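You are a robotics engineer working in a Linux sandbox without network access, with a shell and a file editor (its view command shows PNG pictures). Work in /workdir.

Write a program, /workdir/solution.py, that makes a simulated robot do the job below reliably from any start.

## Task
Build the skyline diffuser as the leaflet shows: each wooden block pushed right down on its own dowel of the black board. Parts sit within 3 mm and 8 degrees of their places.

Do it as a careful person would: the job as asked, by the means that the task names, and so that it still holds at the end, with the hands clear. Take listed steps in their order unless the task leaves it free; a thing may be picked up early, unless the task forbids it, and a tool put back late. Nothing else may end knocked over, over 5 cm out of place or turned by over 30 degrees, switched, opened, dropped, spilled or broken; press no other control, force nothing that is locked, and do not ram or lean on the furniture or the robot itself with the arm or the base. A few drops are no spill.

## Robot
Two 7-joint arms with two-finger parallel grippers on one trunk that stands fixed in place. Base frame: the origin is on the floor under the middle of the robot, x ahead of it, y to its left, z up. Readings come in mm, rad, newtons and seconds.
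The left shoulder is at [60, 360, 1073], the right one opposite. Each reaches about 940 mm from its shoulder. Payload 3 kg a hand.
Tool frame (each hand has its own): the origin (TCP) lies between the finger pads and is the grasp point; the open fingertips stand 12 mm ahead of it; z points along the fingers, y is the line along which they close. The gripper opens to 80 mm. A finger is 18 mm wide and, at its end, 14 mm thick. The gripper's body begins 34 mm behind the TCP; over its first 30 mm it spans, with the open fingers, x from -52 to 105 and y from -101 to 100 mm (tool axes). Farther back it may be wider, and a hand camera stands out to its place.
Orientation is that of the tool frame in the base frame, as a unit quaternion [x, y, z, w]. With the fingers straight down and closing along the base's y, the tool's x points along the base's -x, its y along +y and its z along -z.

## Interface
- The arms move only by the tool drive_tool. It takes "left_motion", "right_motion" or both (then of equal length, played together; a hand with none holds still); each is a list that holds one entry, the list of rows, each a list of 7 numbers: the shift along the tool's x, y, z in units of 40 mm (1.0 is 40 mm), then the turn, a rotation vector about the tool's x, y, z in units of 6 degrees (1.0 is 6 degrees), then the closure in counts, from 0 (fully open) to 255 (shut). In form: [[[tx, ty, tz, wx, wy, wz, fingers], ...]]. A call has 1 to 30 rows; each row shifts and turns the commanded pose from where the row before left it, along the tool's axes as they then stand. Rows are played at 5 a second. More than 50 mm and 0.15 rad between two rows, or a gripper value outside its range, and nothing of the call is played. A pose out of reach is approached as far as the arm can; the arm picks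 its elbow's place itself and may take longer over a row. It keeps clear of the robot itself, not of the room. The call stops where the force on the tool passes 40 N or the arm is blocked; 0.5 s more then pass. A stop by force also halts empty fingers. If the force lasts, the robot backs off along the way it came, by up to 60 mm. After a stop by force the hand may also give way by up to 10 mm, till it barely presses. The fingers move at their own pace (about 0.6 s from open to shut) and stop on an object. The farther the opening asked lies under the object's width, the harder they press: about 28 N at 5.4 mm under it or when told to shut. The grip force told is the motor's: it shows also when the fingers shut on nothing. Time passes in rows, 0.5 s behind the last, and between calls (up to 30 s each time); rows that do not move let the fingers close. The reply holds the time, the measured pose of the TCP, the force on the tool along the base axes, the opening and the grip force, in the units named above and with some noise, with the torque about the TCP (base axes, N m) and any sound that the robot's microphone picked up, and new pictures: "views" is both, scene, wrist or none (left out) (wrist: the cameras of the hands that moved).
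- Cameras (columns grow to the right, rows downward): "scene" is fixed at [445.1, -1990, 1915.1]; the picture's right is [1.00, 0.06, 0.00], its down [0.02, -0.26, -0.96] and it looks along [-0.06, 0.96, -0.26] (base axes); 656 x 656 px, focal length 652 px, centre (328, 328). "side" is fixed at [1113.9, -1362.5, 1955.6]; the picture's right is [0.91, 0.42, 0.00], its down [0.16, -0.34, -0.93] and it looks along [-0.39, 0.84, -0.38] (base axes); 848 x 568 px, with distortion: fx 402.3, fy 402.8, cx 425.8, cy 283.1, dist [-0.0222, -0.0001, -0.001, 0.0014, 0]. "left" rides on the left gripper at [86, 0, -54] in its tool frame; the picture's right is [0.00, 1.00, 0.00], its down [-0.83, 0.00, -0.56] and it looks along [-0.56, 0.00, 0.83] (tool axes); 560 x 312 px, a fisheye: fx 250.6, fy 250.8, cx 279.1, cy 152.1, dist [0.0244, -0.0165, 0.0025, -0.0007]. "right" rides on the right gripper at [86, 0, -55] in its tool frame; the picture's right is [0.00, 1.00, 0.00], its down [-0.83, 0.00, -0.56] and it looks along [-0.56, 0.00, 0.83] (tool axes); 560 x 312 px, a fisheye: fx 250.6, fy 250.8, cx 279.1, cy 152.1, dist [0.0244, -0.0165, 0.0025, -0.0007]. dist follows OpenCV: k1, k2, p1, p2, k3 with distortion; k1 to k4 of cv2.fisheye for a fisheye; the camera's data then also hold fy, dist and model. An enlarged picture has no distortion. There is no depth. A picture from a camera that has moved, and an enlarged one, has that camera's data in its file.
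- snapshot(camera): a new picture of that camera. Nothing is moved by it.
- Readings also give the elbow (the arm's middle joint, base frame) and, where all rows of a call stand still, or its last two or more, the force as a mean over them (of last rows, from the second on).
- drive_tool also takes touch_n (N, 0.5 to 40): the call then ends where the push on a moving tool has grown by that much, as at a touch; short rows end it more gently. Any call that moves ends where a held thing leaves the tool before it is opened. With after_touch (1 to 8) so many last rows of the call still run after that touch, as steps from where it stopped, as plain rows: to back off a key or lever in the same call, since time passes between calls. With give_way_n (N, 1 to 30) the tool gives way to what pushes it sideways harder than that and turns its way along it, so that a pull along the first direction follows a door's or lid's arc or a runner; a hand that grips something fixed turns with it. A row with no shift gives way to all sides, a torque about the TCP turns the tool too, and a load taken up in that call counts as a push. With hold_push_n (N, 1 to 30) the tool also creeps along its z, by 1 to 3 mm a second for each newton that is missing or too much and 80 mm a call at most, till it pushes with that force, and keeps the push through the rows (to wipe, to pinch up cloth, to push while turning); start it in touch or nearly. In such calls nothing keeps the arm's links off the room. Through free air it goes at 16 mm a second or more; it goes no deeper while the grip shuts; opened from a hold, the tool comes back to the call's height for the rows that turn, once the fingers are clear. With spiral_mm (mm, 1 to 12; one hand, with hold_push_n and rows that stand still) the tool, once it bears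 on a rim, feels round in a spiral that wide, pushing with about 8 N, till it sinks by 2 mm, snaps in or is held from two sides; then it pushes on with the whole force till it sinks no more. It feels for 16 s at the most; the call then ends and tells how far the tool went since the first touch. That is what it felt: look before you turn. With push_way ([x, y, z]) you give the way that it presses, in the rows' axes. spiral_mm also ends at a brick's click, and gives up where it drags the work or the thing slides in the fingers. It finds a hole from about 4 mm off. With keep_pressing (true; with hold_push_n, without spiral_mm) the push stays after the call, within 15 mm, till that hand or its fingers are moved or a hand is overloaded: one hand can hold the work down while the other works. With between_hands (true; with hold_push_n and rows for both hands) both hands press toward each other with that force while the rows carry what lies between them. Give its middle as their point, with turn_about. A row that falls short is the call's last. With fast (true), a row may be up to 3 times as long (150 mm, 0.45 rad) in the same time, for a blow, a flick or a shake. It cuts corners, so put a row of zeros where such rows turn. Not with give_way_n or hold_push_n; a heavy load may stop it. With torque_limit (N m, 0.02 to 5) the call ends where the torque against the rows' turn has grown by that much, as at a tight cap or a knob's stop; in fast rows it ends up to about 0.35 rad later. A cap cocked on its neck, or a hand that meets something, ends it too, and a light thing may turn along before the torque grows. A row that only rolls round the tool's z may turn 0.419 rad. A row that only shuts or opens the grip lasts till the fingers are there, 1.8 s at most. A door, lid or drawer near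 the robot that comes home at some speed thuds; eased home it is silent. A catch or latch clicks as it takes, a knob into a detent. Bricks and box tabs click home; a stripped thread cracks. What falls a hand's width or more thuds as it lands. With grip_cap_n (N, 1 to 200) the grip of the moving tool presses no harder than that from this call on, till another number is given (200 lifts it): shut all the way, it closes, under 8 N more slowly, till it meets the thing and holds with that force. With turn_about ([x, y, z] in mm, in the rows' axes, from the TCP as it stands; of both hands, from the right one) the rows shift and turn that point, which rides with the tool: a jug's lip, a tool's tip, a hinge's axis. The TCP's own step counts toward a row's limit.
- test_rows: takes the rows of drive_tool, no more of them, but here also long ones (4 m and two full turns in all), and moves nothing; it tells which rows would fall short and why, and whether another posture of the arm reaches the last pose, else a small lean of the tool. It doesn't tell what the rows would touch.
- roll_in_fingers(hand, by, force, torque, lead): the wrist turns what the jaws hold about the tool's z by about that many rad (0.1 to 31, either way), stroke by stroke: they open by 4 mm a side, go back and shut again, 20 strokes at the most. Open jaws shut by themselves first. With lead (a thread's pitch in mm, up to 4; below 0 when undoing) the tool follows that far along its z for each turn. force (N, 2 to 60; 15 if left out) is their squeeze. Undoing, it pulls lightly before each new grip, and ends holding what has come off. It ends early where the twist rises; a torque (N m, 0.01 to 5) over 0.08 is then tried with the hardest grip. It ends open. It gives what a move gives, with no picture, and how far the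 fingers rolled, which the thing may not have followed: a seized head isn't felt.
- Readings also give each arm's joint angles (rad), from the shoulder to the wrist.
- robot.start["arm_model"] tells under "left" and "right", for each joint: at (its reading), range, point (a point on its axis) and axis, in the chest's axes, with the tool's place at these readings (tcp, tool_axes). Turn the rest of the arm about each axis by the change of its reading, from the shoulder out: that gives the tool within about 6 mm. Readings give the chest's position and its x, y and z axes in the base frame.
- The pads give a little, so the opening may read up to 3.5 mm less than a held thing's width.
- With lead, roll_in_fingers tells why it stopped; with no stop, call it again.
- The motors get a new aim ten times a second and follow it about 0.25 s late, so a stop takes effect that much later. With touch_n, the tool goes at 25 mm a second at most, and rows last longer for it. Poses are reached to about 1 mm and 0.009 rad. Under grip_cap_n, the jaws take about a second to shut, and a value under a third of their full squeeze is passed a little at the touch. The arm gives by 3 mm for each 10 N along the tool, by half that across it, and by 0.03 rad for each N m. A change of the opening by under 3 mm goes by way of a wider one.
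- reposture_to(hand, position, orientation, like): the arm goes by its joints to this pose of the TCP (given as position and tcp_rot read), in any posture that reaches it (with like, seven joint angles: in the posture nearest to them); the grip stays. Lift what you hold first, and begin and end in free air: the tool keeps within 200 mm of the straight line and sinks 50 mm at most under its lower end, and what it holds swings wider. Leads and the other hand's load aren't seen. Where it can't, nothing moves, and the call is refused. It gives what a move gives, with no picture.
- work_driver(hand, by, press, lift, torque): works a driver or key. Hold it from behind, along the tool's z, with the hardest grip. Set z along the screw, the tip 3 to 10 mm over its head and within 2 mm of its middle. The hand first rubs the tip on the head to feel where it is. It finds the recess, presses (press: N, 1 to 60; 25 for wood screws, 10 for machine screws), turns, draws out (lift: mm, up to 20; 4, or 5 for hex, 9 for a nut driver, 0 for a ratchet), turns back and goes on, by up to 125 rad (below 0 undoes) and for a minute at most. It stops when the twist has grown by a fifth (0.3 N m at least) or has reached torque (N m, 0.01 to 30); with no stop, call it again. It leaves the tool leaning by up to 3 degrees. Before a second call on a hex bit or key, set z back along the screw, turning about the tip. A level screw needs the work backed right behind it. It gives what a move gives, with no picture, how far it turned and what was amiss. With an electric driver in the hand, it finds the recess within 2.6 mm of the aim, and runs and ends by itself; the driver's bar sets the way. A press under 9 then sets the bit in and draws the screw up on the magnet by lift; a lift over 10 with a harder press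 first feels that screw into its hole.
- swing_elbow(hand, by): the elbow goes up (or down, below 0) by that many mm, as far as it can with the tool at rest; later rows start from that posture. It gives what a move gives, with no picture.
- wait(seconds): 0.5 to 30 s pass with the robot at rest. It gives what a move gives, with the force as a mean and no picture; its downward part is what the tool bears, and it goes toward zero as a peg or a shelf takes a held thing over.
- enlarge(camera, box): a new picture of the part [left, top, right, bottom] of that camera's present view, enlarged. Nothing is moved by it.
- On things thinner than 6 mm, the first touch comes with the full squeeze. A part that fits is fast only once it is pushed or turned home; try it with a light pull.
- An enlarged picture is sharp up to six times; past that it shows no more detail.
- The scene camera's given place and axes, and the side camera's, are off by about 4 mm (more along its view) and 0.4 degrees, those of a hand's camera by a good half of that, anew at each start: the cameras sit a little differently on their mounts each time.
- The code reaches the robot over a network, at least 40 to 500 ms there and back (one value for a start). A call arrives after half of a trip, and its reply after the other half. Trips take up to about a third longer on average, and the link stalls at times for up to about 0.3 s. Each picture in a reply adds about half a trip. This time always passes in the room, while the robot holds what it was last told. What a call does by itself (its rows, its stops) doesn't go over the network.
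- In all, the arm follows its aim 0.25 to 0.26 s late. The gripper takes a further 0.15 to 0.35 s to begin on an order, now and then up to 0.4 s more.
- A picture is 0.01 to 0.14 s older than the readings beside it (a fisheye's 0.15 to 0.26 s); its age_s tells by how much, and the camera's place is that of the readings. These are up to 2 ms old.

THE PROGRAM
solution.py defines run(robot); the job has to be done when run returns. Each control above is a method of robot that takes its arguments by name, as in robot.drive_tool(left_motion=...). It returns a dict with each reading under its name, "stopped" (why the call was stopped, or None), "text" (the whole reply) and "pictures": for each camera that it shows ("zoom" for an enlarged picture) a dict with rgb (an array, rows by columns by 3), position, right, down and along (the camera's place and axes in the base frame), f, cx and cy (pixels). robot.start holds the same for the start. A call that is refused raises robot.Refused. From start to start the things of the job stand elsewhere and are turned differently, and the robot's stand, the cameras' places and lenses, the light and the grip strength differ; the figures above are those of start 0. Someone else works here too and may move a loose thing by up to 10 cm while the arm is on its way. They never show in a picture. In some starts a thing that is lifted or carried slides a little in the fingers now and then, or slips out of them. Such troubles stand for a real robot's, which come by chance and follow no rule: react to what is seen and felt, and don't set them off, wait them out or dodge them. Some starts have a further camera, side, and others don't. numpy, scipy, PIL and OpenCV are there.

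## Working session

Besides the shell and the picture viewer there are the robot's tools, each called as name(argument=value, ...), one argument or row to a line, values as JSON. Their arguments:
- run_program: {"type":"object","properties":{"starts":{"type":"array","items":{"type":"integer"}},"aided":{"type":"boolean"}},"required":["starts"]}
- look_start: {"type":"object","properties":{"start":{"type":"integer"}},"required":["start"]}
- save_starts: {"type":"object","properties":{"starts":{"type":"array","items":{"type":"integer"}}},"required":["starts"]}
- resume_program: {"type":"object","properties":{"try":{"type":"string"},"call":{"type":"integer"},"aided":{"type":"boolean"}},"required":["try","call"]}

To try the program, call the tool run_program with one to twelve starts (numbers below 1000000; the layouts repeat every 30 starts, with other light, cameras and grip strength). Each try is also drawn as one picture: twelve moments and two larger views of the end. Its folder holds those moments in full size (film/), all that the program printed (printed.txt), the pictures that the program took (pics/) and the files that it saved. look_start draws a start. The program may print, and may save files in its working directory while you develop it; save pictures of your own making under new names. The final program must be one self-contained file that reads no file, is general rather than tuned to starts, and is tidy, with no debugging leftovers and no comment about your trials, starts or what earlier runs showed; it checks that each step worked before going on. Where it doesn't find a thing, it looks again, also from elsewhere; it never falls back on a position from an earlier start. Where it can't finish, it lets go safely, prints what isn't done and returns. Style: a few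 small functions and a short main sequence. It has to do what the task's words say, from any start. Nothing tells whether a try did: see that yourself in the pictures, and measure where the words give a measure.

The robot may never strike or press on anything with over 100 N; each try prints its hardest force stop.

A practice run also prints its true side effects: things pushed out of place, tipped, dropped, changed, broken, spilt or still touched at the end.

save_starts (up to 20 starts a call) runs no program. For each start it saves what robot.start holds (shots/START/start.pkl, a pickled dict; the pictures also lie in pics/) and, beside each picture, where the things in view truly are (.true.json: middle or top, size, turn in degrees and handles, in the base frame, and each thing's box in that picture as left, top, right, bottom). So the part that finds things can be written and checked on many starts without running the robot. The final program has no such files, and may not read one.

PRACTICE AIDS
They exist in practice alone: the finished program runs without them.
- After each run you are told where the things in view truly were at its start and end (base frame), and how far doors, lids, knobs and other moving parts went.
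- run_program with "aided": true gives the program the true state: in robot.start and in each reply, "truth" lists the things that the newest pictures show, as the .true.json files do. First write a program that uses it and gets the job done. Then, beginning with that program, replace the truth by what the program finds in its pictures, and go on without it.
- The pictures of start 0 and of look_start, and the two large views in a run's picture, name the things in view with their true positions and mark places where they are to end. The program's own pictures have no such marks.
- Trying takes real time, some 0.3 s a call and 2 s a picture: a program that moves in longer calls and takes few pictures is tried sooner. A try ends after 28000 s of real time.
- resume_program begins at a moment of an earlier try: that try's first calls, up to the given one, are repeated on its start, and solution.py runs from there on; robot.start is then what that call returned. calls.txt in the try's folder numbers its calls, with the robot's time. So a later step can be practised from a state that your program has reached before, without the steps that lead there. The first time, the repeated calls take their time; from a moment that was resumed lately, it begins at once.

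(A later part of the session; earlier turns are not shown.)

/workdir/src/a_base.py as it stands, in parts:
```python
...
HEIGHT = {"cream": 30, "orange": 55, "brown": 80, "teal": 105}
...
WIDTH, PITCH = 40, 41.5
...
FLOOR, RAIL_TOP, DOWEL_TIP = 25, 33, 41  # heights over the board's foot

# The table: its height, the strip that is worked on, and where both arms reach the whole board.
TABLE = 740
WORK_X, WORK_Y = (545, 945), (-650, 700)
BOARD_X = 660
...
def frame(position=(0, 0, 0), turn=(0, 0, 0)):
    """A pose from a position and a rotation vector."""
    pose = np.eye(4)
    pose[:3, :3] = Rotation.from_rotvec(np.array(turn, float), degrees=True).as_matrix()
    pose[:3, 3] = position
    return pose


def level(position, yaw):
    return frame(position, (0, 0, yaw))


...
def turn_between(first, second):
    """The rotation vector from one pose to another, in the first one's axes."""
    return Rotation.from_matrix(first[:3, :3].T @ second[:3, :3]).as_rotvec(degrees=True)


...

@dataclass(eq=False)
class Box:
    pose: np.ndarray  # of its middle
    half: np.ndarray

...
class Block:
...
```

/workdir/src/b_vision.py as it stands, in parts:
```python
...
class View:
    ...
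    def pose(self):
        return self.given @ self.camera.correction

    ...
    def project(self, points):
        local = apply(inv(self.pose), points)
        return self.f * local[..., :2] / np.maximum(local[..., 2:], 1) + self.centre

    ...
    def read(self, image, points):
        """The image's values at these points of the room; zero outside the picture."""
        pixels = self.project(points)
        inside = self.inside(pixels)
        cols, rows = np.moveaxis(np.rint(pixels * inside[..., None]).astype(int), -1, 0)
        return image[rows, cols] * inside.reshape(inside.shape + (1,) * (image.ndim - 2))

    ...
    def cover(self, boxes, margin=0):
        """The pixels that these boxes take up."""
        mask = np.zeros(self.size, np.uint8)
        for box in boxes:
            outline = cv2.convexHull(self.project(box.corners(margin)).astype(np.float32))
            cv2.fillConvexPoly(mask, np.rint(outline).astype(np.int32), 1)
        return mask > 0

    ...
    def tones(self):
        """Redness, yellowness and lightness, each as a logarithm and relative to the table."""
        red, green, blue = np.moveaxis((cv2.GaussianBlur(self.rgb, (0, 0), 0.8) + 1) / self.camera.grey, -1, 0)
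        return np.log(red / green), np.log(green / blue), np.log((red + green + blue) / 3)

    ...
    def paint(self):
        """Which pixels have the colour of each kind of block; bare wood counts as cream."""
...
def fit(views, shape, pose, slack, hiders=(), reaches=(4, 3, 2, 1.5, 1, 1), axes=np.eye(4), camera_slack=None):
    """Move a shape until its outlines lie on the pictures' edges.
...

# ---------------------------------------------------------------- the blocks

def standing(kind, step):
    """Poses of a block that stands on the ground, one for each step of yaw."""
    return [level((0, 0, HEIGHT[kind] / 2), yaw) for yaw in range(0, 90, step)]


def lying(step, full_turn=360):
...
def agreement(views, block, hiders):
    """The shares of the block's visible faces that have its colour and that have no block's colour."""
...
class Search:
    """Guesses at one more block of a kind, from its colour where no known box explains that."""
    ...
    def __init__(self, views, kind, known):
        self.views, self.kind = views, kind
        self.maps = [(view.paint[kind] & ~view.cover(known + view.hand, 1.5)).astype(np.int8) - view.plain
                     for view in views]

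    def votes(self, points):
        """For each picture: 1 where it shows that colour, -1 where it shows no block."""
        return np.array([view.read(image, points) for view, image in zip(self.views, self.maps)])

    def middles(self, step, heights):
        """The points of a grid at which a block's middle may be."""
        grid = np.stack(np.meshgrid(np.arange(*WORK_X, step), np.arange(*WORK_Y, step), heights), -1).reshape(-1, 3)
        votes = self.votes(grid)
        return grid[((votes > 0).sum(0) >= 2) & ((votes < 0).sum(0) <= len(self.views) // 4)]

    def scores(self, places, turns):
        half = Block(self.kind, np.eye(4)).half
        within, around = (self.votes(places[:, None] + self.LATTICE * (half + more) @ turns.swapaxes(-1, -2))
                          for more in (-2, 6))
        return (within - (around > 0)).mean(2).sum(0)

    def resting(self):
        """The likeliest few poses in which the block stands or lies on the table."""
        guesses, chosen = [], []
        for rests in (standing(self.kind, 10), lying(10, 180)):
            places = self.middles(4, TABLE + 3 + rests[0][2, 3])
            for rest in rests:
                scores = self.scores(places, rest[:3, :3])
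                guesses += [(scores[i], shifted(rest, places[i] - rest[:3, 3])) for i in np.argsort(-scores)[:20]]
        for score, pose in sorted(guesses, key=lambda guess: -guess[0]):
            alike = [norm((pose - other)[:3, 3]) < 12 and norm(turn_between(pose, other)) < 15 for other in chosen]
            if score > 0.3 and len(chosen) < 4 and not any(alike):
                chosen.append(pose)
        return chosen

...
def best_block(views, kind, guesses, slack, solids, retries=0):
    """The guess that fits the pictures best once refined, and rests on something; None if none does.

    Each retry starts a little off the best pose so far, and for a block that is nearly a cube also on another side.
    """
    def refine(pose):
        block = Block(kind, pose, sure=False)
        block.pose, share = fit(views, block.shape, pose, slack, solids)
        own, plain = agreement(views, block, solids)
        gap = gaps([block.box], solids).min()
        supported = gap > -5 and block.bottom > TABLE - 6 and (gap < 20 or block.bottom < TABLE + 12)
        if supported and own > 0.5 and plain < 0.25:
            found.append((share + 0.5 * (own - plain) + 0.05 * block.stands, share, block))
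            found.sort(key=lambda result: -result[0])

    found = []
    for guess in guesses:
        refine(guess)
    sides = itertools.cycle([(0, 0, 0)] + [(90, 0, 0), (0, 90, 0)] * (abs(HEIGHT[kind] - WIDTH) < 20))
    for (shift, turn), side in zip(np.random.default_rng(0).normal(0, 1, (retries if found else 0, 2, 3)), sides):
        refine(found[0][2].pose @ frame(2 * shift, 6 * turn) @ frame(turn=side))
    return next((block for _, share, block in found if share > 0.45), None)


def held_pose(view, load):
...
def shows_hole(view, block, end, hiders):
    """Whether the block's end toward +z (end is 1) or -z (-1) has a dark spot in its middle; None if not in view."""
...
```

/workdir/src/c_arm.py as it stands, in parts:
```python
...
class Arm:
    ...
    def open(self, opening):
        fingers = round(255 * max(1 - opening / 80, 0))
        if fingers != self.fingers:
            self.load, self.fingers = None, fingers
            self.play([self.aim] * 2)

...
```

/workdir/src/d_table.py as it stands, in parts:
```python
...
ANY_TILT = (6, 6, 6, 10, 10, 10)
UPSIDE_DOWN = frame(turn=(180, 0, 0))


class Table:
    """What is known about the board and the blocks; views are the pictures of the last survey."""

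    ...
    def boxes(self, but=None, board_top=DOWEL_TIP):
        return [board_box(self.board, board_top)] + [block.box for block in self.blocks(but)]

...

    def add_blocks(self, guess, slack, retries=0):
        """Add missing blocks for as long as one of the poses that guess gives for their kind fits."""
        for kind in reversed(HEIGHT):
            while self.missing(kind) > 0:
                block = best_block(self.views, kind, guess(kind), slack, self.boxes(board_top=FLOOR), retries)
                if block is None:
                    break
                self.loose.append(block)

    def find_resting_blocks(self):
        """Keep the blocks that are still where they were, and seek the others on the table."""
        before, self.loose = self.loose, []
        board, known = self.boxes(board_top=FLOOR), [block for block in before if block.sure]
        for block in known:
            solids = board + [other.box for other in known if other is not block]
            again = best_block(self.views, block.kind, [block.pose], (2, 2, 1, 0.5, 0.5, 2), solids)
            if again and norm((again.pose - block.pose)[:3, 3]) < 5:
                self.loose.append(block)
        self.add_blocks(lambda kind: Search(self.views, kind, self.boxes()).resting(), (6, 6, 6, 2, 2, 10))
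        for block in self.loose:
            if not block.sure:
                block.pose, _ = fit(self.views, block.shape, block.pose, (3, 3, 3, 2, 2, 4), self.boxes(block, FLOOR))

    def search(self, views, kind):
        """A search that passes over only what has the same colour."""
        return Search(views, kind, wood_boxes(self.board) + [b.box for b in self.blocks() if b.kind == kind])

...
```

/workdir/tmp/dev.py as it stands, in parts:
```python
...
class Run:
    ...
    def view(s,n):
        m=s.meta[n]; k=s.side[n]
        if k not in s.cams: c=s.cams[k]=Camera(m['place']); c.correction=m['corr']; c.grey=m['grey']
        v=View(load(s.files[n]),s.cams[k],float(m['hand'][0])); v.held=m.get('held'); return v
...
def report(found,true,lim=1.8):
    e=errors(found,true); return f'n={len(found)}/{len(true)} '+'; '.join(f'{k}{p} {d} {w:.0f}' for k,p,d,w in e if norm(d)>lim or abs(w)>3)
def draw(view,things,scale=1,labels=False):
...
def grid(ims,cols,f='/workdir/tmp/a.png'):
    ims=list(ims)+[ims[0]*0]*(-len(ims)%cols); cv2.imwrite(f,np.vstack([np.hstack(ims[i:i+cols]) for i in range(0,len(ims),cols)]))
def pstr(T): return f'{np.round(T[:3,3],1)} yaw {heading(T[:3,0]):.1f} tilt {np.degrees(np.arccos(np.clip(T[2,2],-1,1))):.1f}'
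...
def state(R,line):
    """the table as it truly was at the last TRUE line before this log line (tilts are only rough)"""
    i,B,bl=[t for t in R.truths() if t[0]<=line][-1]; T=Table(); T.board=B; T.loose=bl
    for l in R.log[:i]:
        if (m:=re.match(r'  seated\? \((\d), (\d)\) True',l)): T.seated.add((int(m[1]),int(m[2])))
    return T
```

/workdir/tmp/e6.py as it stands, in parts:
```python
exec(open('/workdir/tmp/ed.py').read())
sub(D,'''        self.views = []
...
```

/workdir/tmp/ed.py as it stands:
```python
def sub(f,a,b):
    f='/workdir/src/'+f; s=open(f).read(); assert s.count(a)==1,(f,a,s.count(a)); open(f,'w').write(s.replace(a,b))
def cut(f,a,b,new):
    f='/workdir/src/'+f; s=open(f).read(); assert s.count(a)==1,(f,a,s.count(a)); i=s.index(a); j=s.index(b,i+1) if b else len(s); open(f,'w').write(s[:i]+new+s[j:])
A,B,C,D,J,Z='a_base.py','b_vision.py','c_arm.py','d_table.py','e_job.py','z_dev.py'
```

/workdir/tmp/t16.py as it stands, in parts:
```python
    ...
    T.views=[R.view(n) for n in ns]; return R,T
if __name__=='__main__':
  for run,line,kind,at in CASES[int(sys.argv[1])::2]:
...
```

```bash
cd /workdir; grep -n "brown \[646\.[0-9] 347\|brown \[646\.[0-9] 348" runs/016_start10/log.txt | grep -v SURVEY | cut -c1-200;  grep -n "hole?" runs/016_start10/log.txt | head -12 | cut -c1-150; sed -n 621,640p runs/016_start13/log.txt | cut -c1-170; python3 tmp/cat.py tmp/a.png 2 1 runs/016_start13/v181_close.jpg runs/016_start13/v188_exam.jpg 2>&1 | tail -1; cat tmp/cat.py
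```

```text
672:TRIP left brown [646.5 347.6 780.7] y-85.5 t0.5 -> [680. 400. 760.] y-135.0 t90.0 cost 55 pick [636.5 346.9 796.6] y-175.1 t45.3 put [691.3 388.7 770. ] y135.0 t45.0 cpu 626
728:TRIP left brown [646.6 347.4 780.3] y96.7 t0.3 -> (0, 1) cost 7 pick [646.4 347.5 815.3] y-173.3 t0.3 put [726.4  46.3 840. ] y-176.3 t0.0 cpu 663
344:  hole? 79 orange [655.3 -14.6 798.9] y-19.7 t50.8 1 False
345:  hole? 80 orange [655.3 -14.6 798.9] y-19.7 t50.8 1 False
352:  hole? 82 orange [654.3 -13.8 798.8] y-20.4 t50.5 1 False
407:  hole? 98 orange [655.5 -14.5 798.9] y-19.7 t50.7 1 False
408:  hole? 99 orange [655.5 -14.5 798.9] y-19.7 t50.7 1 False
415:  hole? 101 orange [654.2 -14.  798.8] y-20.5 t50.5 1 False
467:  hole? 118 orange [ 771.9 -181.4  765.6] y29.8 t89.5 1 True
540:  hole? 131 orange [ 679.4 -195.6  760.1] y153.3 t90.0 1 False
   c500 1369.2 r [723.9, -10.2, 878.0] F[-1.0, 0.5, 0.7] w49.2 g0.0 j[ 0.8  0.9 -0.4]   
   c501 1372.9 r [783.6, -338.6, 879.1] F[-0.3, 0.9, -0.6] w49.2 g0.0 j[ 0.3  0.7 -0.3]   
   c502 look #156 r
  close True [ 783.9 -337.6  771.5] y3.8 t2.0 share 0.81 own 1.00 plain 0.00
   c503 1374.3 r [783.4, -337.9, 879.1] F[-0.6, 0.3, -0.6] w49.2 g0.1 j[ 0.3  0.7 -0.3]   
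   c504 1378.7 r [783.5, -338.6, 791.8] F[-1.2, -0.2, -0.7] w49.2 g0.0 j[ 0.3  0.8 -0.2] {'touch_n': 6}  
   c505 look #157 r
  close True [ 781.6 -339.1  773.6] y4.0 t2.0 share 0.98 own 1.00 plain 0.00
   c506 1381.2 r [783.5, -338.6, 791.8] F[0.3, 0.1, -0.4] w39.8 g31.2 j[ 0.3  0.8 -0.2]   
   c507 1383.7 r [681.9, -405.4, 827.2] F[0.0, -0.4, -1.1] w39.8 g31.3 j[ 0.2  0.6 -0.2]   
   c508 look #158 r
  held [ 8.4 -0.9 16.3] change [-0.2 -0.9  0.1] [ 0.3  0.3 -0.2] share 0.96
   c509 1385.4 r [682.0, -405.6, 806.0] F[0.3, 0.5, 0.2] w39.8 g31.0 j[ 0.2  0.6 -0.2]   
   c510 1386.6 r [682.3, -404.7, 798.4] F[-0.4, -0.1, -0.9] w39.8 g31.1 j[ 0.2  0.6 -0.2] {'touch_n': 6}  
   c511 1388.2 r [681.8, -404.6, 791.0] F[-0.2, -0.1, 1.0] w39.8 g31.2 j[ 0.1  0.6 -0.1] {'touch_n': 4} STOP stopped in row 5 (right hand): touch; the commanded pose now 
   c512 1389.6 r [681.1, -403.2, 791.1] F[0.3, -0.1, 0.5] w49.7 g0.1 j[ 0.1  0.6 -0.1]   
   c513 1391.2 r [681.3, -403.6, 882.2] F[-0.2, 0.1, -0.4] w49.7 g0.1 j[ 0.3  0.4 -0.3]   
TRIP right cream [ 779.8 -266.7  760.2] y2.8 t2.1 -> (2, 1) cost 17 pick [ 779.3 -266.9  773.2] y-177.4 t12.0 put [645.   75.6 793. ] y177.9 t10.0 cpu 838
   c515 1396.6 r [779.8, -267.5, 881.4] F[0.6, 0.4, 0.0] w49.7 g0.0 j[ 0.4  0.7 -0.4]   
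   c516 look #159 r
import sys, cv2, numpy as np
# cat.py out cols scale files...
out,cols,sc=sys.argv[1],int(sys.argv[2]),float(sys.argv[3])
ims=[cv2.imread(f) for f in sys.argv[4:]]
ims=[cv2.resize(i,None,fx=sc,fy=sc,interpolation=cv2.INTER_CUBIC if sc>1 else cv2.INTER_AREA) for i in ims]
H=max(i.shape[0] for i in ims);W=max(i.shape[1] for i in ims)
rows=(len(ims)+cols-1)//cols
o=np.zeros((rows*H,cols*W,3),'u1')
for k,(i,f) in enumerate(zip(ims,sys.argv[4:])):
    y,x=k//cols*H,k%cols*W;o[y:y+i.shape[0],x:x+i.shape[1]]=i
    cv2.putText(o,f.split('/')[-1][:-4],(x+3,y+14),0,0.45,(0,255,255),1)
cv2.imwrite(out,o)
```

View /workdir/runs/016_start13/v189_exam.jpg

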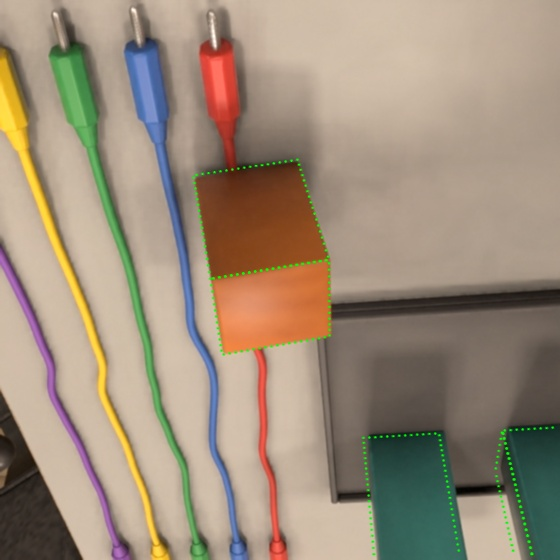

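```bash
cd /workdir; export OMP_NUM_THREADS=1 OPENBLAS_NUM_THREADS=1; grep -n "EXAMINED\|hole?" runs/016_start10/log.txt | head -4 | cut -c1-200; sed -n 92,103p runs/016_start10/log.txt | cut -c1-120
cat > tmp/t19.py <<'E'
exec(open('/workdir/tmp/dev.py').read())
R=Run('016_start10'); T=state(R,100); 
line=[i for i,l in enumerate(R.log) if l.startswith('EXAMINED')][0]
ns=[int(m[1]) for l in R.log[:line] if (m:=re.search(r'look #(\d+)',l))][-3:]; V=[R.view(n) for n in ns]
T.board[0,3]=665; b=min(T.loose,key=lambda b:norm(b.pose[:2,3]-(646,347))); solids=T.boxes(b,FLOOR)
print([[shows_hole(v,b,e,solids) for v in V] for e in (1,-1)])
grid([cv2.resize(draw(v,[(b.shape,b.pose,solids)]),(400,400)) for v in V],3)
E
python3 tmp/t19.py
```

```text
255:EXAMINED brown [646.  226.4 780.6] y-1.2 t0.1 -> 12 ('brown', '[645.3 226.9 780.4] y-90.8 t0.1', array([-0., -0.,  1.]))
344:  hole? 79 orange [655.3 -14.6 798.9] y-19.7 t50.8 1 False
345:  hole? 80 orange [655.3 -14.6 798.9] y-19.7 t50.8 1 False
346:EXAMINED orange [655.9 -14.3 799.6] y-19.6 t52.2 -> 11 ('orange', '[655.3 -14.6 798.9] y-19.7 t50.8', array([-0.7,  0.3,  0.6]))
  seated? (3, 3) False
SURVEY board [665.5  21.7 740. ] y3.6 t0.0 15 + 0 teal [847.6 259.4 798.1] y90.0 t0.4; teal [ 846.2 -383.5  797.2] y0.9 
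   c79 236.3 r [660.2, -489.7, 1059.8] F[0.4, -0.2, 0.4] w79.9 g0.2 j[ 0.1  0.2 -0.4]   
TRIP left cream [773.6 187.4 760.9] y0.3 t1.1 -> (2, 1) cost 35 pick [773.5 187.1 773.9] y-179.9 t10.3 put [643.5  41.1 
   c81 237.9 l [660.2, 488.7, 1060.7] F[0.5, 0.3, -0.2] w49.6 g0.0 j[ 0.2  0.2 -0.4]   
   c82 242.4 l [774.2, 187.3, 881.6] F[0.4, 1.1, 1.1] w49.6 g0.1 j[ 0.4  0.7 -0.2]   
   c83 look #28 l
  close True [773.2 186.3 760.9] y0.9 t1.1 share 1.00 own 1.00 plain 0.00
   c84 244.1 l [774.1, 183.7, 881.5] F[-0.1, 0.0, -0.2] w49.6 g0.1 j[ 0.4  0.7 -0.2]   
   c85 249.2 l [772.4, 185.8, 773.2] F[0.6, -0.4, 0.0] w49.6 g0.0 j[ 0.4  0.9 -0.2] {'touch_n': 6}  
   c86 look #29 l
  close True [773.4 185.8 760.4] y0.1 t1.1 share 0.98 own 0.67 plain 0.06
[[None, None, np.False_], [None, None, None]]
```

View /workdir/tmp/a.png

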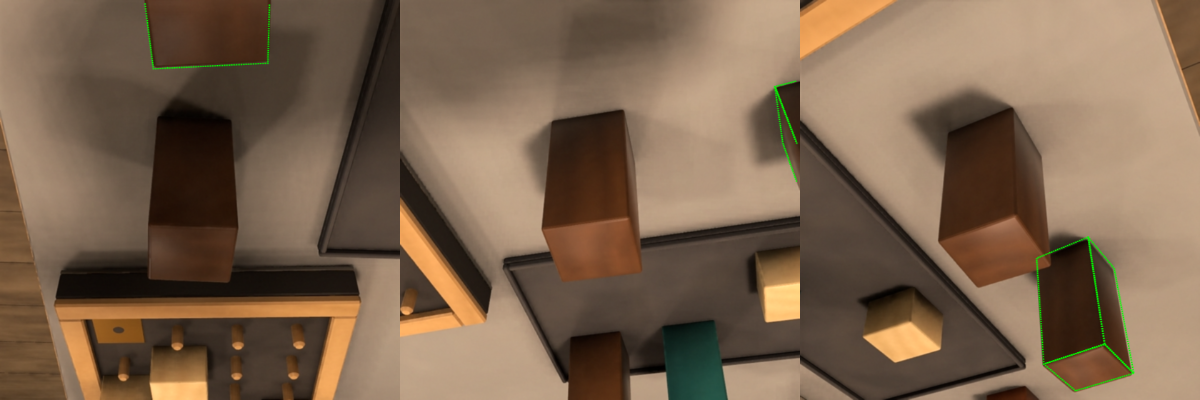

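```bash
cd /workdir; export OMP_NUM_THREADS=1 OPENBLAS_NUM_THREADS=1; sed -n 1,93p runs/016_start10/log.txt | grep -n "SURVEY" | sed 's/teal[^;]*;//g; s/cream[^;]*;*//g; s/orange[^;]*;//g' | cut -c1-260; sed -n 1,93p runs/016_start10/log.txt | grep "look #" | tr -s ' ' | tr '\n' ';'
cat > tmp/t19.py <<'E'
exec(open('/workdir/tmp/dev.py').read())
R=Run('016_start10'); T=state(R,100); T.board=level((665.5,21.7,740),3.6); b=min(T.loose,key=lambda b:norm(b.pose[:2,3]-(646,347))); T.loose.remove(b)
for ns in (range(14,20),range(14,28)):
    V=[R.view(n) for n in ns]; S=Search(V,'brown',T.boxes()); solids=T.boxes(board_top=FLOOR)
    print('votes at middle',S.votes(b.pose[None,:3,3])[:,0])
    for g in S.resting()+[b.pose]:
        blk=Block('brown',g); P,s=fit(V,blk.shape,g,(6,6,6,2,2,10),solids); blk.pose=P
        print(pstr(g),'score %.1f'%S.scores(g[None,:3,3],g[:3,:3])[0],'->',pstr(P),'share %.2f'%s,np.round(agreement(V,blk,solids),2).tolist())
grid([cv2.resize(draw(v,[(b.shape,b.pose,solids)]),(460,378)) for v in V[:3]]+[cv2.resize(draw(v,[],labels=True),(460,378)) for v in V[:3]],3)
E
python3 tmp/t19.py
```

```text
19:SURVEY board [816.   21.2 740. ] y3.5 t0.0 14 + 0     brown [648.7 346.3 782.8] y6.2 t0.4; brown [849.5 328.9 788.5] y-0.1 t1.0; brown [849.3 184.9 787.8] y0.1 t0.6;       
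69:SURVEY board [665.5  21.7 740. ] y3.6 t0.0 14 + 0     brown [848.2 187.  785.6] y0.1 t0.5; brown [847.1 331.1 786.6] y2.7 t0.4; brown [ 848.1 -167.2  784.7] y89.2 t0.1;       
88:SURVEY board [665.5  21.7 740. ] y3.6 t0.0 14 + 0     brown [848.3 187.3 785.4] y0.0 t0.3; brown [847.1 331.4 785.9] y89.6 t0.2; brown [ 847.5 -167.1  785.1] y-0.0 t0.4;       
93:SURVEY board [665.5  21.7 740. ] y3.6 t0.0 15 + 0     brown [848.3 187.3 785.4] y0.0 t0.3; brown [847.1 331.4 785.9] y89.6 t0.2; brown [ 847.5 -167.1  785.1] y-0.0 t0.4;        brown [647.3 347.2 781.4] y-84.1 t0.5
 c6 look #0 l; c8 look #1 l; c10 look #2 l; c13 look #3 r; c15 look #4 r; c17 look #5 r; c31 look #6 l; c33 look #7 l; c35 look #8 l; c37 look #9 l; c40 look #10 r; c42 look #11 r; c44 look #12 r; c46 look #13 r; c49 look #14 l; c51 look #15 l; c53 look #16 l; c56 look #17 r; c58 look #18 r; c60 look #19 r; c63 look #20 l; c65 look #21 l; c67 look #22 l; c69 look #23 l; c72 look #24 r; c74 look #25 r; c76 look #26 r; c78 look #27 r;votes at middle [1 1 1 0 0 0]
[645. 354. 783.] yaw 10.0 tilt 0.0 score 1.2 -> [645.2 357.  781.6] yaw 3.8 tilt 0.2 share 0.46 [0.71, 0.29]
[941. 650. 763.] yaw 70.0 tilt 90.0 score 0.8 -> [941.1 649.9 762.4] yaw 80.6 tilt 90.0 share 0.25 [0.92, 0.02]
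[649. 334. 783.] yaw 10.0 tilt 0.0 score 0.8 -> [647.4 333.7 780.4] yaw 5.0 tilt 0.5 share 0.43 [0.8, 0.2]
[929. 634. 783.] yaw 20.0 tilt 0.0 score 0.6 -> [928.2 633.4 782.1] yaw 21.7 tilt 0.1 share 0.18 [0.88, 0.0]
[646. 347. 780.] yaw 96.0 tilt 0.0 score 1.6 -> [645.8 347.1 782. ] yaw 95.8 tilt 0.3 share 0.87 [0.93, 0.07]
votes at middle [1 1 1 0 0 0 1 0 1 1 0 0 0 0]
[645. 354. 783.] yaw 10.0 tilt 0.0 score 2.4 -> [645.4 354.3 781.1] yaw 7.0 tilt 1.4 share 0.45 [0.74, 0.24]
[941. 654. 763.] yaw 70.0 tilt 90.0 score 1.1 -> [941.1 653.7 762.2] yaw 6.5 tilt 90.0 share 0.21 [0.71, 0.0]
[941. 638. 783.] yaw 80.0 tilt 0.0 score 1.0 -> [940.4 634.7 782. ] yaw 77.7 tilt 0.3 share 0.31 [0.77, 0.02]
[921. 646. 783.] yaw 60.0 tilt 0.0 score 0.9 -> [921.5 645.8 781.4] yaw 57.5 tilt 0.2 share 0.25 [0.67, 0.0]
[646. 347. 780.] yaw 96.0 tilt 0.0 score 3.1 -> [647.2 347.2 781.3] yaw 96.0 tilt 0.4 share 0.79 [0.95, 0.04]
```

View /workdir/tmp/a.png

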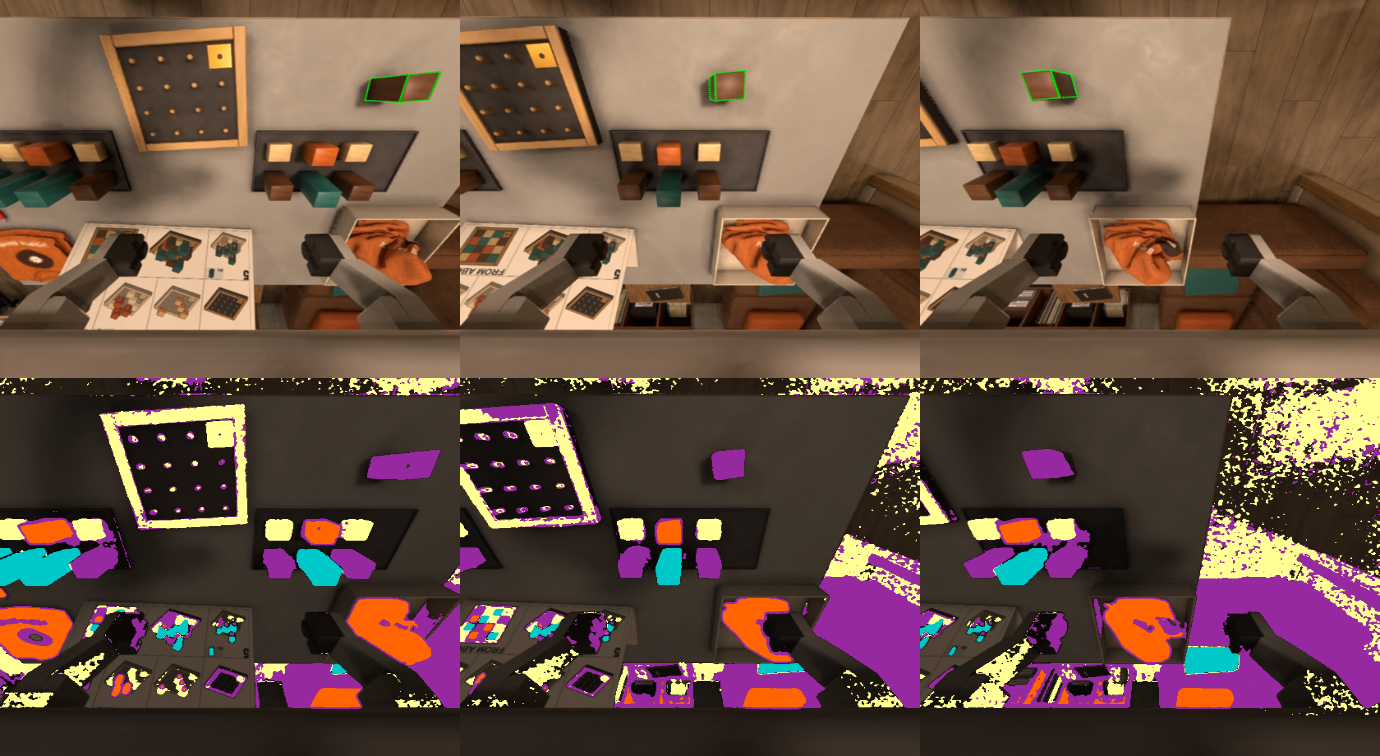

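```bash
cd /workdir; export OMP_NUM_THREADS=1 OPENBLAS_NUM_THREADS=1
cat > tmp/t20.py <<'E'
# regression of the resting search on the recorded calibrated surveys
exec(open('/workdir/tmp/dev.py').read())
def second(run):
    R=Run(run); i=[i for i,l in enumerate(R.log) if l.startswith('CALIB right')][-1]; j=[k for k,l in enumerate(R.log) if k>i and l.startswith('SURVEY')][0]
    ns=[int(m[1]) for l in R.log[:j] if (m:=re.search(r'look #(\d+)',l))][-6:]
    m=re.match(r'SURVEY board \[ *([-\d.]+) +([-\d.]+) +[\d.]+ *\] y([-\d.]+)',R.log[j]); T=Table(); T.board=level((float(m[1]),float(m[2]),TABLE),float(m[3])); T.views=[R.view(n) for n in ns]
    return R,T,state(R,j).loose
RUNS=sorted(glob.glob('/workdir/runs/01[356]_*'))
if __name__=='__main__':
  for run in RUNS[int(sys.argv[1])::2]:
    R,T,true=second(run); t0=time.time(); T.find_resting_blocks(); print(run[14:],report(T.loose,true,2.5),round(time.time()-t0),flush=True)
E
(python3 tmp/t20.py 0 > tmp/o0 &  python3 tmp/t20.py 1 > tmp/o1; wait); cat tmp/o0 tmp/o1 | cut -c1-150 > tmp/before
cat > tmp/e7.py <<'E'
exec(open('/workdir/tmp/ed.py').read())
sub(B,"places = self.middles(4, TABLE + 3 + rests[0][2, 3])","places = self.middles(4, np.add((TABLE, TABLE + MAT), rests[0][2, 3]))")
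sub(A,'''# The table: its height, the strip that is worked on, and where both arms reach the whole board.
TABLE = 740
''','''# The table: its height and that of a mat on it, the strip that is worked on, and where the whole board is in reach.
TABLE, MAT = 740, 5
''')
sub(D,'''UPSIDE_DOWN = frame(turn=(180, 0, 0))
''','')
sub(A,'''

@dataclass(eq=False)
class Box:''','''UPSIDE_DOWN = frame(turn=(180, 0, 0))


@dataclass(eq=False)
class Box:''')
sub(B,'''        block = Block(kind, pose, sure=False)
        block.pose, share = fit(views, block.shape, pose, slack, solids)
''','''        block = Block(kind, pose if pose[2, 2] >= 0 else pose @ UPSIDE_DOWN, sure=False)
        block.pose, share = fit(views, block.shape, block.pose, slack, solids)
''')
E
python3 tmp/e7.py; (python3 tmp/t20.py 0 > tmp/o0 &  python3 tmp/t20.py 1 > tmp/o1; wait); cat tmp/before; echo; cat tmp/o0 tmp/o1 | cut -c1-150
```

```text
Still running in the background as job /tmp/bash_jobs.1000/689862ffecb3 (pid 30941).
```

```bash
cat /tmp/bash_jobs.1000/689862ffecb3/std*
```

```text
013_start15 n=15/15  36
013_start21 n=15/15 b[ 847 -117] [-2.2 -0.8  1. ] -1; b[840 432] [ 3.1 -1.5 -0.4] -1; t[ 847 -189] [-2.1 -0.4  1.5] 0; t[847 309] [ 1.1 -2.3 -0.3] -0 
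013_start25 n=15/15 c[773 -67] [-2.1 -0.6  1.4] -0; o[ 773 -139] [-2.2 -0.1  1.4] 0; o[ 773 -283] [-2.4 -0.1  1.2] 1; b[847 -67] [-2.8  0.1  1.8] 0; b
013_start5 n=15/15  39
015_start11 n=15/15  34
015_start4 n=14/15 b[669 360] [177.7 -28.4   5.3] 43 33
015_start7 n=15/15 t[847 259] [-1.6  1.4  1.4] -0 38
016_start10 n=14/15 b[646 347] [201.1 -15.9   6.6] -3 35
016_start12 n=13/15 c[773 237] [-1.2 -0.4  2.5] -0; c[ 780 -124] [-1.1  0.4  2.3] 1; b[ 847 -117] [-1.5  0.2  2.5] -0; t[ 847 -261] [  0.5 -70.3  -0.1
016_start14 n=15/15  24
016_start9 n=15/15  21
013_start19 n=15/15  33
013_start23 n=15/15 c[ 773 -361] [ 5.7 -0.2  0.3] 1 39
013_start3 n=15/15  34
015_start10 n=14/15 c[ 773 -311] [ 4.2  0.5 -1. ] 1; b[646 347] [202.6 -14.7   5. ] -5 38
015_start16 n=15/15 c[773 187] [-0.5  0.3  2.7] -0; c[ 773 -167] [-1.3  0.8  2.2] -0; o[773 259] [-0.3 -0.1  3. ] -0; b[847 187] [-0.8  1.   2.4] 0; b
015_start6 n=15/15 c[773 237] [ 2.4 -0.5  0.7] -0 34
015_start9 n=15/15  36
016_start11 n=14/15 b[773 403] [ 73.7 -73.4   1.6] -1 35
016_start13 n=14/15 b[654 410] [199.4 -14.4   5.1] -38; b[ 848 -120] [-1.7  2.1  1.8] -1; t[ 853 -264] [-0.4  2.4  1.2] -0; t[ 850 -192] [-0.8  2.4  1
016_start4 n=14/15 b[669 360] [176.3 -30.4   6.1] 43 23

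013_start15 n=15/15  45
013_start21 n=14/15 b[840 432] [ 3.1 -1.4 -0.8] -2; t[ 847 -189] [ -2.  -72.6   1.4] 0; t[847 309] [ 1.1 -2.3 -0.3] -0 52
013_start25 n=15/15 c[773 -67] [-2.1 -0.6  1.4] -0; o[ 773 -139] [-2.3 -0.1  1.4] 0; b[847 -67] [-2.8  0.2  1.8] 0; b[847 431] [ 1.6 -0.8 -1.9] 0; t[ 
013_start5 n=15/15  55
015_start11 n=15/15 t[847 259] [-0.9 -1.7  2. ] -0 51
015_start4 n=14/15 b[669 360] [177.7 -28.4   5.3] 43 52
015_start7 n=15/15 o[ 773 -383] [ 3.3 -0.1 -0.4] 1; t[847 259] [-1.5  1.4  1.4] -1 58
016_start10 n=15/15 c[773 331] [ 4.9 -0.2 -3.5] 21 54
016_start12 n=15/15 c[773 237] [-1.2 -0.4  2.5] -0; c[ 780 -124] [-1.1  0.3  2.3] 0; b[ 847 -117] [-1.5  0.2  2.5] -0 50
016_start14 n=15/15  51
016_start9 n=15/15  52
013_start19 n=15/15 c[773 -67] [ 0.7 -0.5  1. ] -4 44
013_start23 n=12/15 b[847 137] [-73.4 215.6   0.7] 0; b[ 847 -217] [-73.4 569.6   0.7] 0; b[847 281] [-73.4  71.6   0.7] 0 49
013_start3 n=15/15  49
015_start10 n=15/15  52
015_start16 n=15/15 c[773 187] [-0.5  0.3  2.7] -0; c[ 773 -167] [-1.3  0.8  2.2] -0; o[773 259] [-0.3 -0.   3. ] -0; b[847 187] [-0.8  1.   2.4] 0; b
015_start6 n=15/15 c[773 237] [ 2.4 -0.4  0.7] -0 52
015_start9 n=15/15 t[ 847 -239] [ 2.7  5.3 -4.9] 2 55
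016_start11 n=15/15  54
016_start13 n=14/15 b[654 410] [199.4 -14.4   5. ] -38; b[846 252] [-1.8  2.7  3.1] 1; b[ 848 -120] [-1.7  2.1  1.8] -1; t[ 853 -264] [-0.4  2.4  1.2]
016_start4 n=14/15 b[669 360] [176.4 -30.3   6.2] 43 50
```

```bash
cd /workdir; export OMP_NUM_THREADS=1 OPENBLAS_NUM_THREADS=1
cat > tmp/t21.py <<'E'
exec(open('/workdir/tmp/t20.py').read().split("if __name__")[0])
ims=[]
for run,at in (('016_start4',(669,360)),('016_start13',(654,410)),('013_start23',(847,137))):
    R,T,true=second(run); b=min(true,key=lambda b:norm(b.pose[:2,3]-at)); V=T.views
    T.loose=[x for x in true if x is not b and (x.kind=='teal' or x.kind=='brown' and (run!='013_start23' or x.pose[0,3]<800))]
    S=Search(V,'brown',T.boxes()); solids=T.boxes(board_top=FLOOR)
    print(run,'votes at middle',S.votes(b.pose[None,:3,3])[:,0])
    for g in S.resting()+[b.pose]:
        blk=Block('brown',g); P,s=fit(V,blk.shape,g,(6,6,6,2,2,10),solids); blk.pose=P
        print('  ',pstr(g),'score %.1f'%S.scores(g[None,:3,3],g[:3,:3])[0],'->',pstr(P),'share %.2f'%s,np.round(agreement(V,blk,solids),2).tolist())
    row=[]
    for v,m in list(zip(V,S.maps))[:3]:
        c=v.project(b.pose[:3,3]).astype(int)
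        for im in (draw(v,[(b.shape,b.pose,[])]),np.dstack([(m*120+120).astype('u1')]*3)):
            ims.append(cv2.resize(cv2.copyMakeBorder(im,70,70,70,70,0)[c[1]:c[1]+140,c[0]:c[0]+140],(220,220)))
grid(ims,6)
E
python3 tmp/t21.py
```

```text
016_start4 votes at middle [1 1 1 0 0 0]
   [941. 654. 765.] yaw 80.0 tilt 90.0 score 0.8 -> [941.  653.2 765.2] yaw 64.9 tilt 90.0 share 0.18 [0.95, 0.0]
   [925. 646. 765.] yaw 90.0 tilt 90.0 score 0.8 -> [924.5 645.5 762.5] yaw 69.6 tilt 89.9 share 0.23 [0.7, 0.0]
   [917. 638. 760.] yaw 160.0 tilt 90.0 score 0.7 -> [919.2 636.4 760. ] yaw 21.2 tilt 90.1 share 0.24 [0.54, 0.02]
   [941. 630. 785.] yaw 60.0 tilt 0.0 score 0.6 -> [941.7 629.2 784.9] yaw 59.9 tilt 0.2 share 0.24 [1.0, 0.0]
   [669. 360. 780.] yaw -44.0 tilt 0.0 score -0.2 -> [669.1 361.8 778.7] yaw -44.7 tilt 0.8 share 0.61 [0.91, 0.09]
016_start13 votes at middle [1 1 1 0 0 0]
   [937. 698. 765.] yaw 70.0 tilt 90.0 score 0.7 -> [937.3 698.7 765.3] yaw -33.8 tilt 90.0 share 0.20 [0.98, 0.0]
   [941. 682. 785.] yaw 60.0 tilt 0.0 score 0.6 -> [940.5 681.6 784.3] yaw 58.5 tilt 0.2 share 0.15 [1.0, 0.0]
   [933. 686. 780.] yaw 20.0 tilt 0.0 score 0.6 -> [935.5 684.  780.1] yaw 20.1 tilt 0.1 share 0.18 [0.98, 0.02]
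   [933. 686. 785.] yaw 0.0 tilt 0.0 score 0.6 -> [935.3 684.4 785.2] yaw -0.5 tilt 0.1 share 0.23 [0.98, 0.0]
   [654. 410. 780.] yaw -54.0 tilt 0.0 score 0.1 -> [653.  409.2 781.2] yaw -54.1 tilt 0.5 share 0.86 [0.94, 0.06]
013_start23 votes at middle [1 1 1 1 1 0]
   [845. 282. 780.] yaw 70.0 tilt 0.0 score 1.4 -> [846.9 281.  783.3] yaw 76.5 tilt 0.4 share 0.41 [0.98, 0.02]
   [849. 286. 780.] yaw 50.0 tilt 0.0 score 1.2 -> [848.3 286.  780.1] yaw 49.8 tilt 0.3 share 0.29 [0.85, 0.15]
   [845. 134. 785.] yaw 40.0 tilt 0.0 score 1.1 -> [844.7 133.8 784.4] yaw 34.6 tilt 0.2 share 0.29 [0.87, 0.13]
   [841. 142. 785.] yaw 20.0 tilt 0.0 score 1.1 -> [842.2 140.8 788.6] yaw 14.1 tilt 0.7 share 0.40 [0.85, 0.14]
   [847. 137. 785.] yaw -90.0 tilt 0.0 score 1.2 -> [847.2 136.9 785.4] yaw -89.5 tilt 0.5 share 0.91 [0.97, 0.03]
```

View /workdir/tmp/a.png

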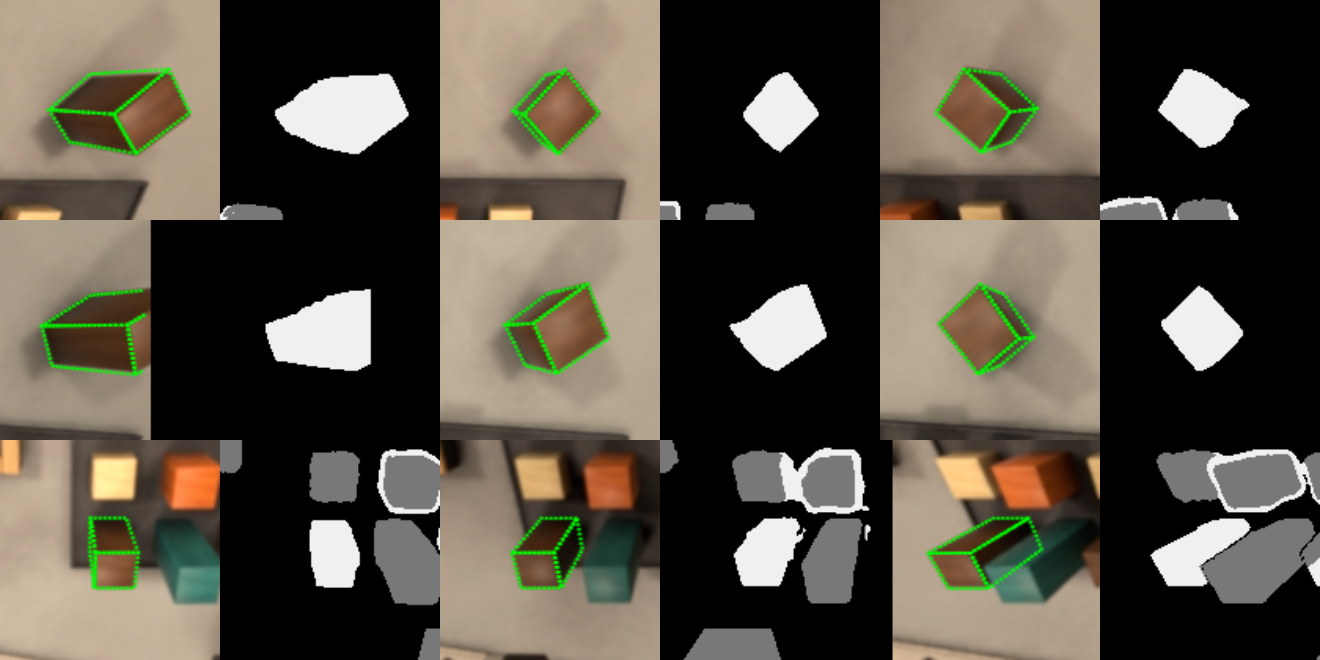

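```bash
cd /workdir; export OMP_NUM_THREADS=1 OPENBLAS_NUM_THREADS=1
cat > tmp/e8.py <<'E'
exec(open('/workdir/tmp/ed.py').read())
sub(B,"places = self.middles(4, np.add((TABLE, TABLE + MAT), rests[0][2, 3]))","places = self.middles(4, TABLE + 3 + rests[0][2, 3])")
sub(A,'''# The table: its height and that of a mat on it, the strip that is worked on, and where the whole board is in reach.
TABLE, MAT = 740, 5
''','''# The table: its height, the strip that is worked on, and where both arms reach the whole board.
TABLE = 740
''')
sub(B,'''        self.maps = [(view.paint[kind] & ~view.cover(known + view.hand, 1.5)).astype(np.int8) - view.plain
                     for view in views]
''','''        self.maps = [(view.paint[kind] & ~view.cover(known + view.hand, 1.5)).astype(np.int8)
                     - (view.plain & (view.tones[2] > DARKEST[kind])) for view in views]
''')
sub(B,'''# ---------------------------------------------------------------- the blocks

''','''# ---------------------------------------------------------------- the blocks

# A pixel has to be lighter than this to rule out a block, since a dark block's shaded side loses its colour.
DARKEST = {"cream": -np.inf, "orange": -np.inf, "brown": -1.2, "teal": -1.2}


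''')
sub(B,'''            alike = [norm((pose - other)[:3, 3]) < 12 and norm(turn_between(pose, other)) < 15 for other in chosen]
            if score > 0.3 and len(chosen) < 4 and not any(alike):
''','''            near = [other for other in chosen if norm((pose - other)[:3, 3]) < 60]
            alike = [norm((pose - other)[:3, 3]) < 12 and norm(turn_between(pose, other)) < 15 for other in near]
            if score > 0.3 and len(chosen) < 6 and len(near) < 3 and not any(alike):
''')
cut(B,"    sides = itertools.cycle(","    return next((block for _, share",'''    sides = itertools.cycle([(0, 0, 0)] + [(90, 0, 0), (0, 90, 0)] * (abs(HEIGHT[kind] - WIDTH) < 20))
    for offset, side in zip(np.random.default_rng(0).normal(0, slack, (retries, 6)), sides):
        if found and found[0][1] < 0.8:
            best = found[0][2].pose
            refine(frame(best[:3, 3] + offset[:3] / 3, 0.7 * offset[3:]) @ frame(-best[:3, 3]) @ best @ frame(turn=side))
''')
sub(B,'''    Each retry starts a little off the best pose so far, and for a block that is nearly a cube also on another side.''',
'''    While the fit is poor, retries start a little off the best pose; a near cube is also tried on its other sides.''')
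sub(D,"def add_blocks(self, guess, slack, retries=0):","def add_blocks(self, guess, slack, retries):")
sub(D,".resting(), (6, 6, 6, 2, 2, 10))",".resting(), (6, 6, 6, 2, 2, 10), 9)")
E
python3 tmp/e8.py; python3 tmp/t21.py | cut -c1-130;  (python3 tmp/t20.py 0 > tmp/o0 &  python3 tmp/t20.py 1 > tmp/o1; wait) ; cat tmp/o0 tmp/o1 | sed -E 's/^(.{110}).*( [0-9]+)$/\1 ...\2/'
```

```text
016_start4 votes at middle [1 1 1 0 0 0]
   [937. 650. 763.] yaw 80.0 tilt 90.0 score 0.8 -> [935.8 648.  762. ] yaw -108.2 tilt 90.2 share 0.38 [0.83, 0.0]
   [937. 630. 783.] yaw 70.0 tilt 0.0 score 0.6 -> [938.7 629.2 783.2] yaw 67.8 tilt 0.2 share 0.23 [0.98, 0.0]
   [929. 654. 763.] yaw 110.0 tilt 90.0 score 0.6 -> [928.9 653.4 762.2] yaw 90.4 tilt 89.9 share 0.25 [0.79, 0.0]
   [849. 682. 763.] yaw 70.0 tilt 90.0 score 0.4 -> [846.4 683.9 764.2] yaw -90.3 tilt 90.1 share 0.30 [0.25, 0.0]
   [921. 694. 783.] yaw 50.0 tilt 0.0 score 0.4 -> [919.4 695.5 783. ] yaw 48.3 tilt 0.0 share 0.18 [0.76, 0.0]
   [797. 282. 763.] yaw 160.0 tilt 90.0 score 0.4 -> [795.7 281.4 762.7] yaw -67.0 tilt 90.2 share 0.27 [0.15, 0.29]
   [669. 360. 780.] yaw -44.0 tilt 0.0 score -0.2 -> [669.1 361.8 778.7] yaw -44.7 tilt 0.8 share 0.61 [0.91, 0.09]
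016_start13 votes at middle [1 1 1 0 0 0]
   [937. 698. 763.] yaw 70.0 tilt 90.0 score 0.7 -> [937.5 698.3 764.2] yaw -126.2 tilt 90.1 share 0.21 [0.96, 0.0]
   [941. 686. 783.] yaw 70.0 tilt 0.0 score 0.6 -> [940.3 685.4 781.9] yaw 68.0 tilt 0.1 share 0.18 [1.0, 0.0]
   [929. 698. 763.] yaw 100.0 tilt 90.0 score 0.6 -> [927.3 698.3 761.6] yaw 28.4 tilt 90.0 share 0.30 [0.82, 0.02]
   [653. 418. 783.] yaw 20.0 tilt 0.0 score 0.5 -> [654.  413.8 781.7] yaw 21.5 tilt 0.1 share 0.46 [0.89, 0.11]
   [653. 414. 783.] yaw 70.0 tilt 0.0 score 0.5 -> [654.4 414.3 783.4] yaw 63.3 tilt 0.2 share 0.35 [0.9, 0.1]
   [654. 410. 780.] yaw -54.0 tilt 0.0 score 0.1 -> [653.  409.2 781.2] yaw -54.1 tilt 0.5 share 0.86 [0.94, 0.06]
013_start23 votes at middle [1 1 1 1 1 0]
   [845. 286. 783.] yaw 60.0 tilt 0.0 score 1.7 -> [846.5 286.9 782.5] yaw 57.8 tilt 0.2 share 0.32 [0.87, 0.13]
   [849. 138. 783.] yaw 80.0 tilt 0.0 score 1.6 -> [847.2 136.9 785.4] yaw 90.4 tilt 0.6 share 0.92 [0.96, 0.04]
   [841. 142. 783.] yaw 20.0 tilt 0.0 score 1.6 -> [842.2 140.9 787.9] yaw 14.3 tilt 0.5 share 0.39 [0.84, 0.15]
   [849. 282. 783.] yaw 0.0 tilt 0.0 score 1.6 -> [847.7 280.4 785.7] yaw 0.4 tilt 0.2 share 0.82 [0.98, 0.02]
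   [845. 282. 783.] yaw 80.0 tilt 0.0 score 1.5 -> [847.6 280.3 785.7] yaw 90.0 tilt 0.2 share 0.83 [0.98, 0.02]
   [849. 134. 783.] yaw 50.0 tilt 0.0 score 1.4 -> [849.4 133.3 782. ] yaw 53.2 tilt 0.3 share 0.27 [0.83, 0.17]
   [847. 137. 785.] yaw -90.0 tilt 0.0 score 1.7 -> [847.2 136.9 785.4] yaw -89.5 tilt 0.5 share 0.91 [0.97, 0.03]
013_start15 n=15/15  41
013_start21 n=15/15 b[840 432] [ 3.1 -1.5 -0.4] -1; t[ 847 -189] [-2.1 -0.4  1.5] 0; t[847 309] [ 1.9 -2.6  0. ... 57
013_start25 n=15/15 c[773 -67] [-2.  -0.6  1.5] -0; c[773 431] [ 1.8  0.6 -1.7] 0; o[ 773 -283] [-2.3 -0.   1. ... 49
013_start5 n=15/15  50
015_start11 n=15/15 c[ 774 -308] [1.7 2.  0.8] 0; t[847 259] [-0.9 -1.6  2. ] -0 51
015_start4 n=15/15  43
015_start7 n=15/15 t[847 259] [-1.6  1.4  1.4] -0 60
016_start10 n=14/15 b[646 347] [201.1 -15.9   6.6] -3 50
016_start12 n=15/15 c[773 237] [-1.   0.2  2.8] 0; c[ 780 -124] [-1.1  0.4  2.3] 1; o[ 773 -189] [-0.9  0.6  3 ... 44
016_start14 n=15/15  42
016_start9 n=15/15  47
013_start19 n=15/15  50
013_start23 n=15/15  44
013_start3 n=15/15  36
015_start10 n=15/15 c[ 773 -311] [ 4.2  0.5 -1. ] 1; b[646 347] [202.6 -14.9   5.8] -5 59
015_start16 n=15/15 c[773 187] [-0.4  0.3  2.9] -1; c[ 773 -167] [-1.2  0.8  2.2] -0; o[773 259] [-0.3  0.1  3 ... 41
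015_start6 n=15/15  53
015_start9 n=15/15  40
016_start11 n=15/15  42
016_start13 n=15/15 b[ 848 -120] [-1.7  2.1  1.8] -1; t[ 853 -264] [-0.4  2.4  1.2] -0; t[ 850 -192] [-0.8  2. ... 48
016_start4 n=14/15 b[669 360] [176.3 -30.4   6.1] 43 45
```

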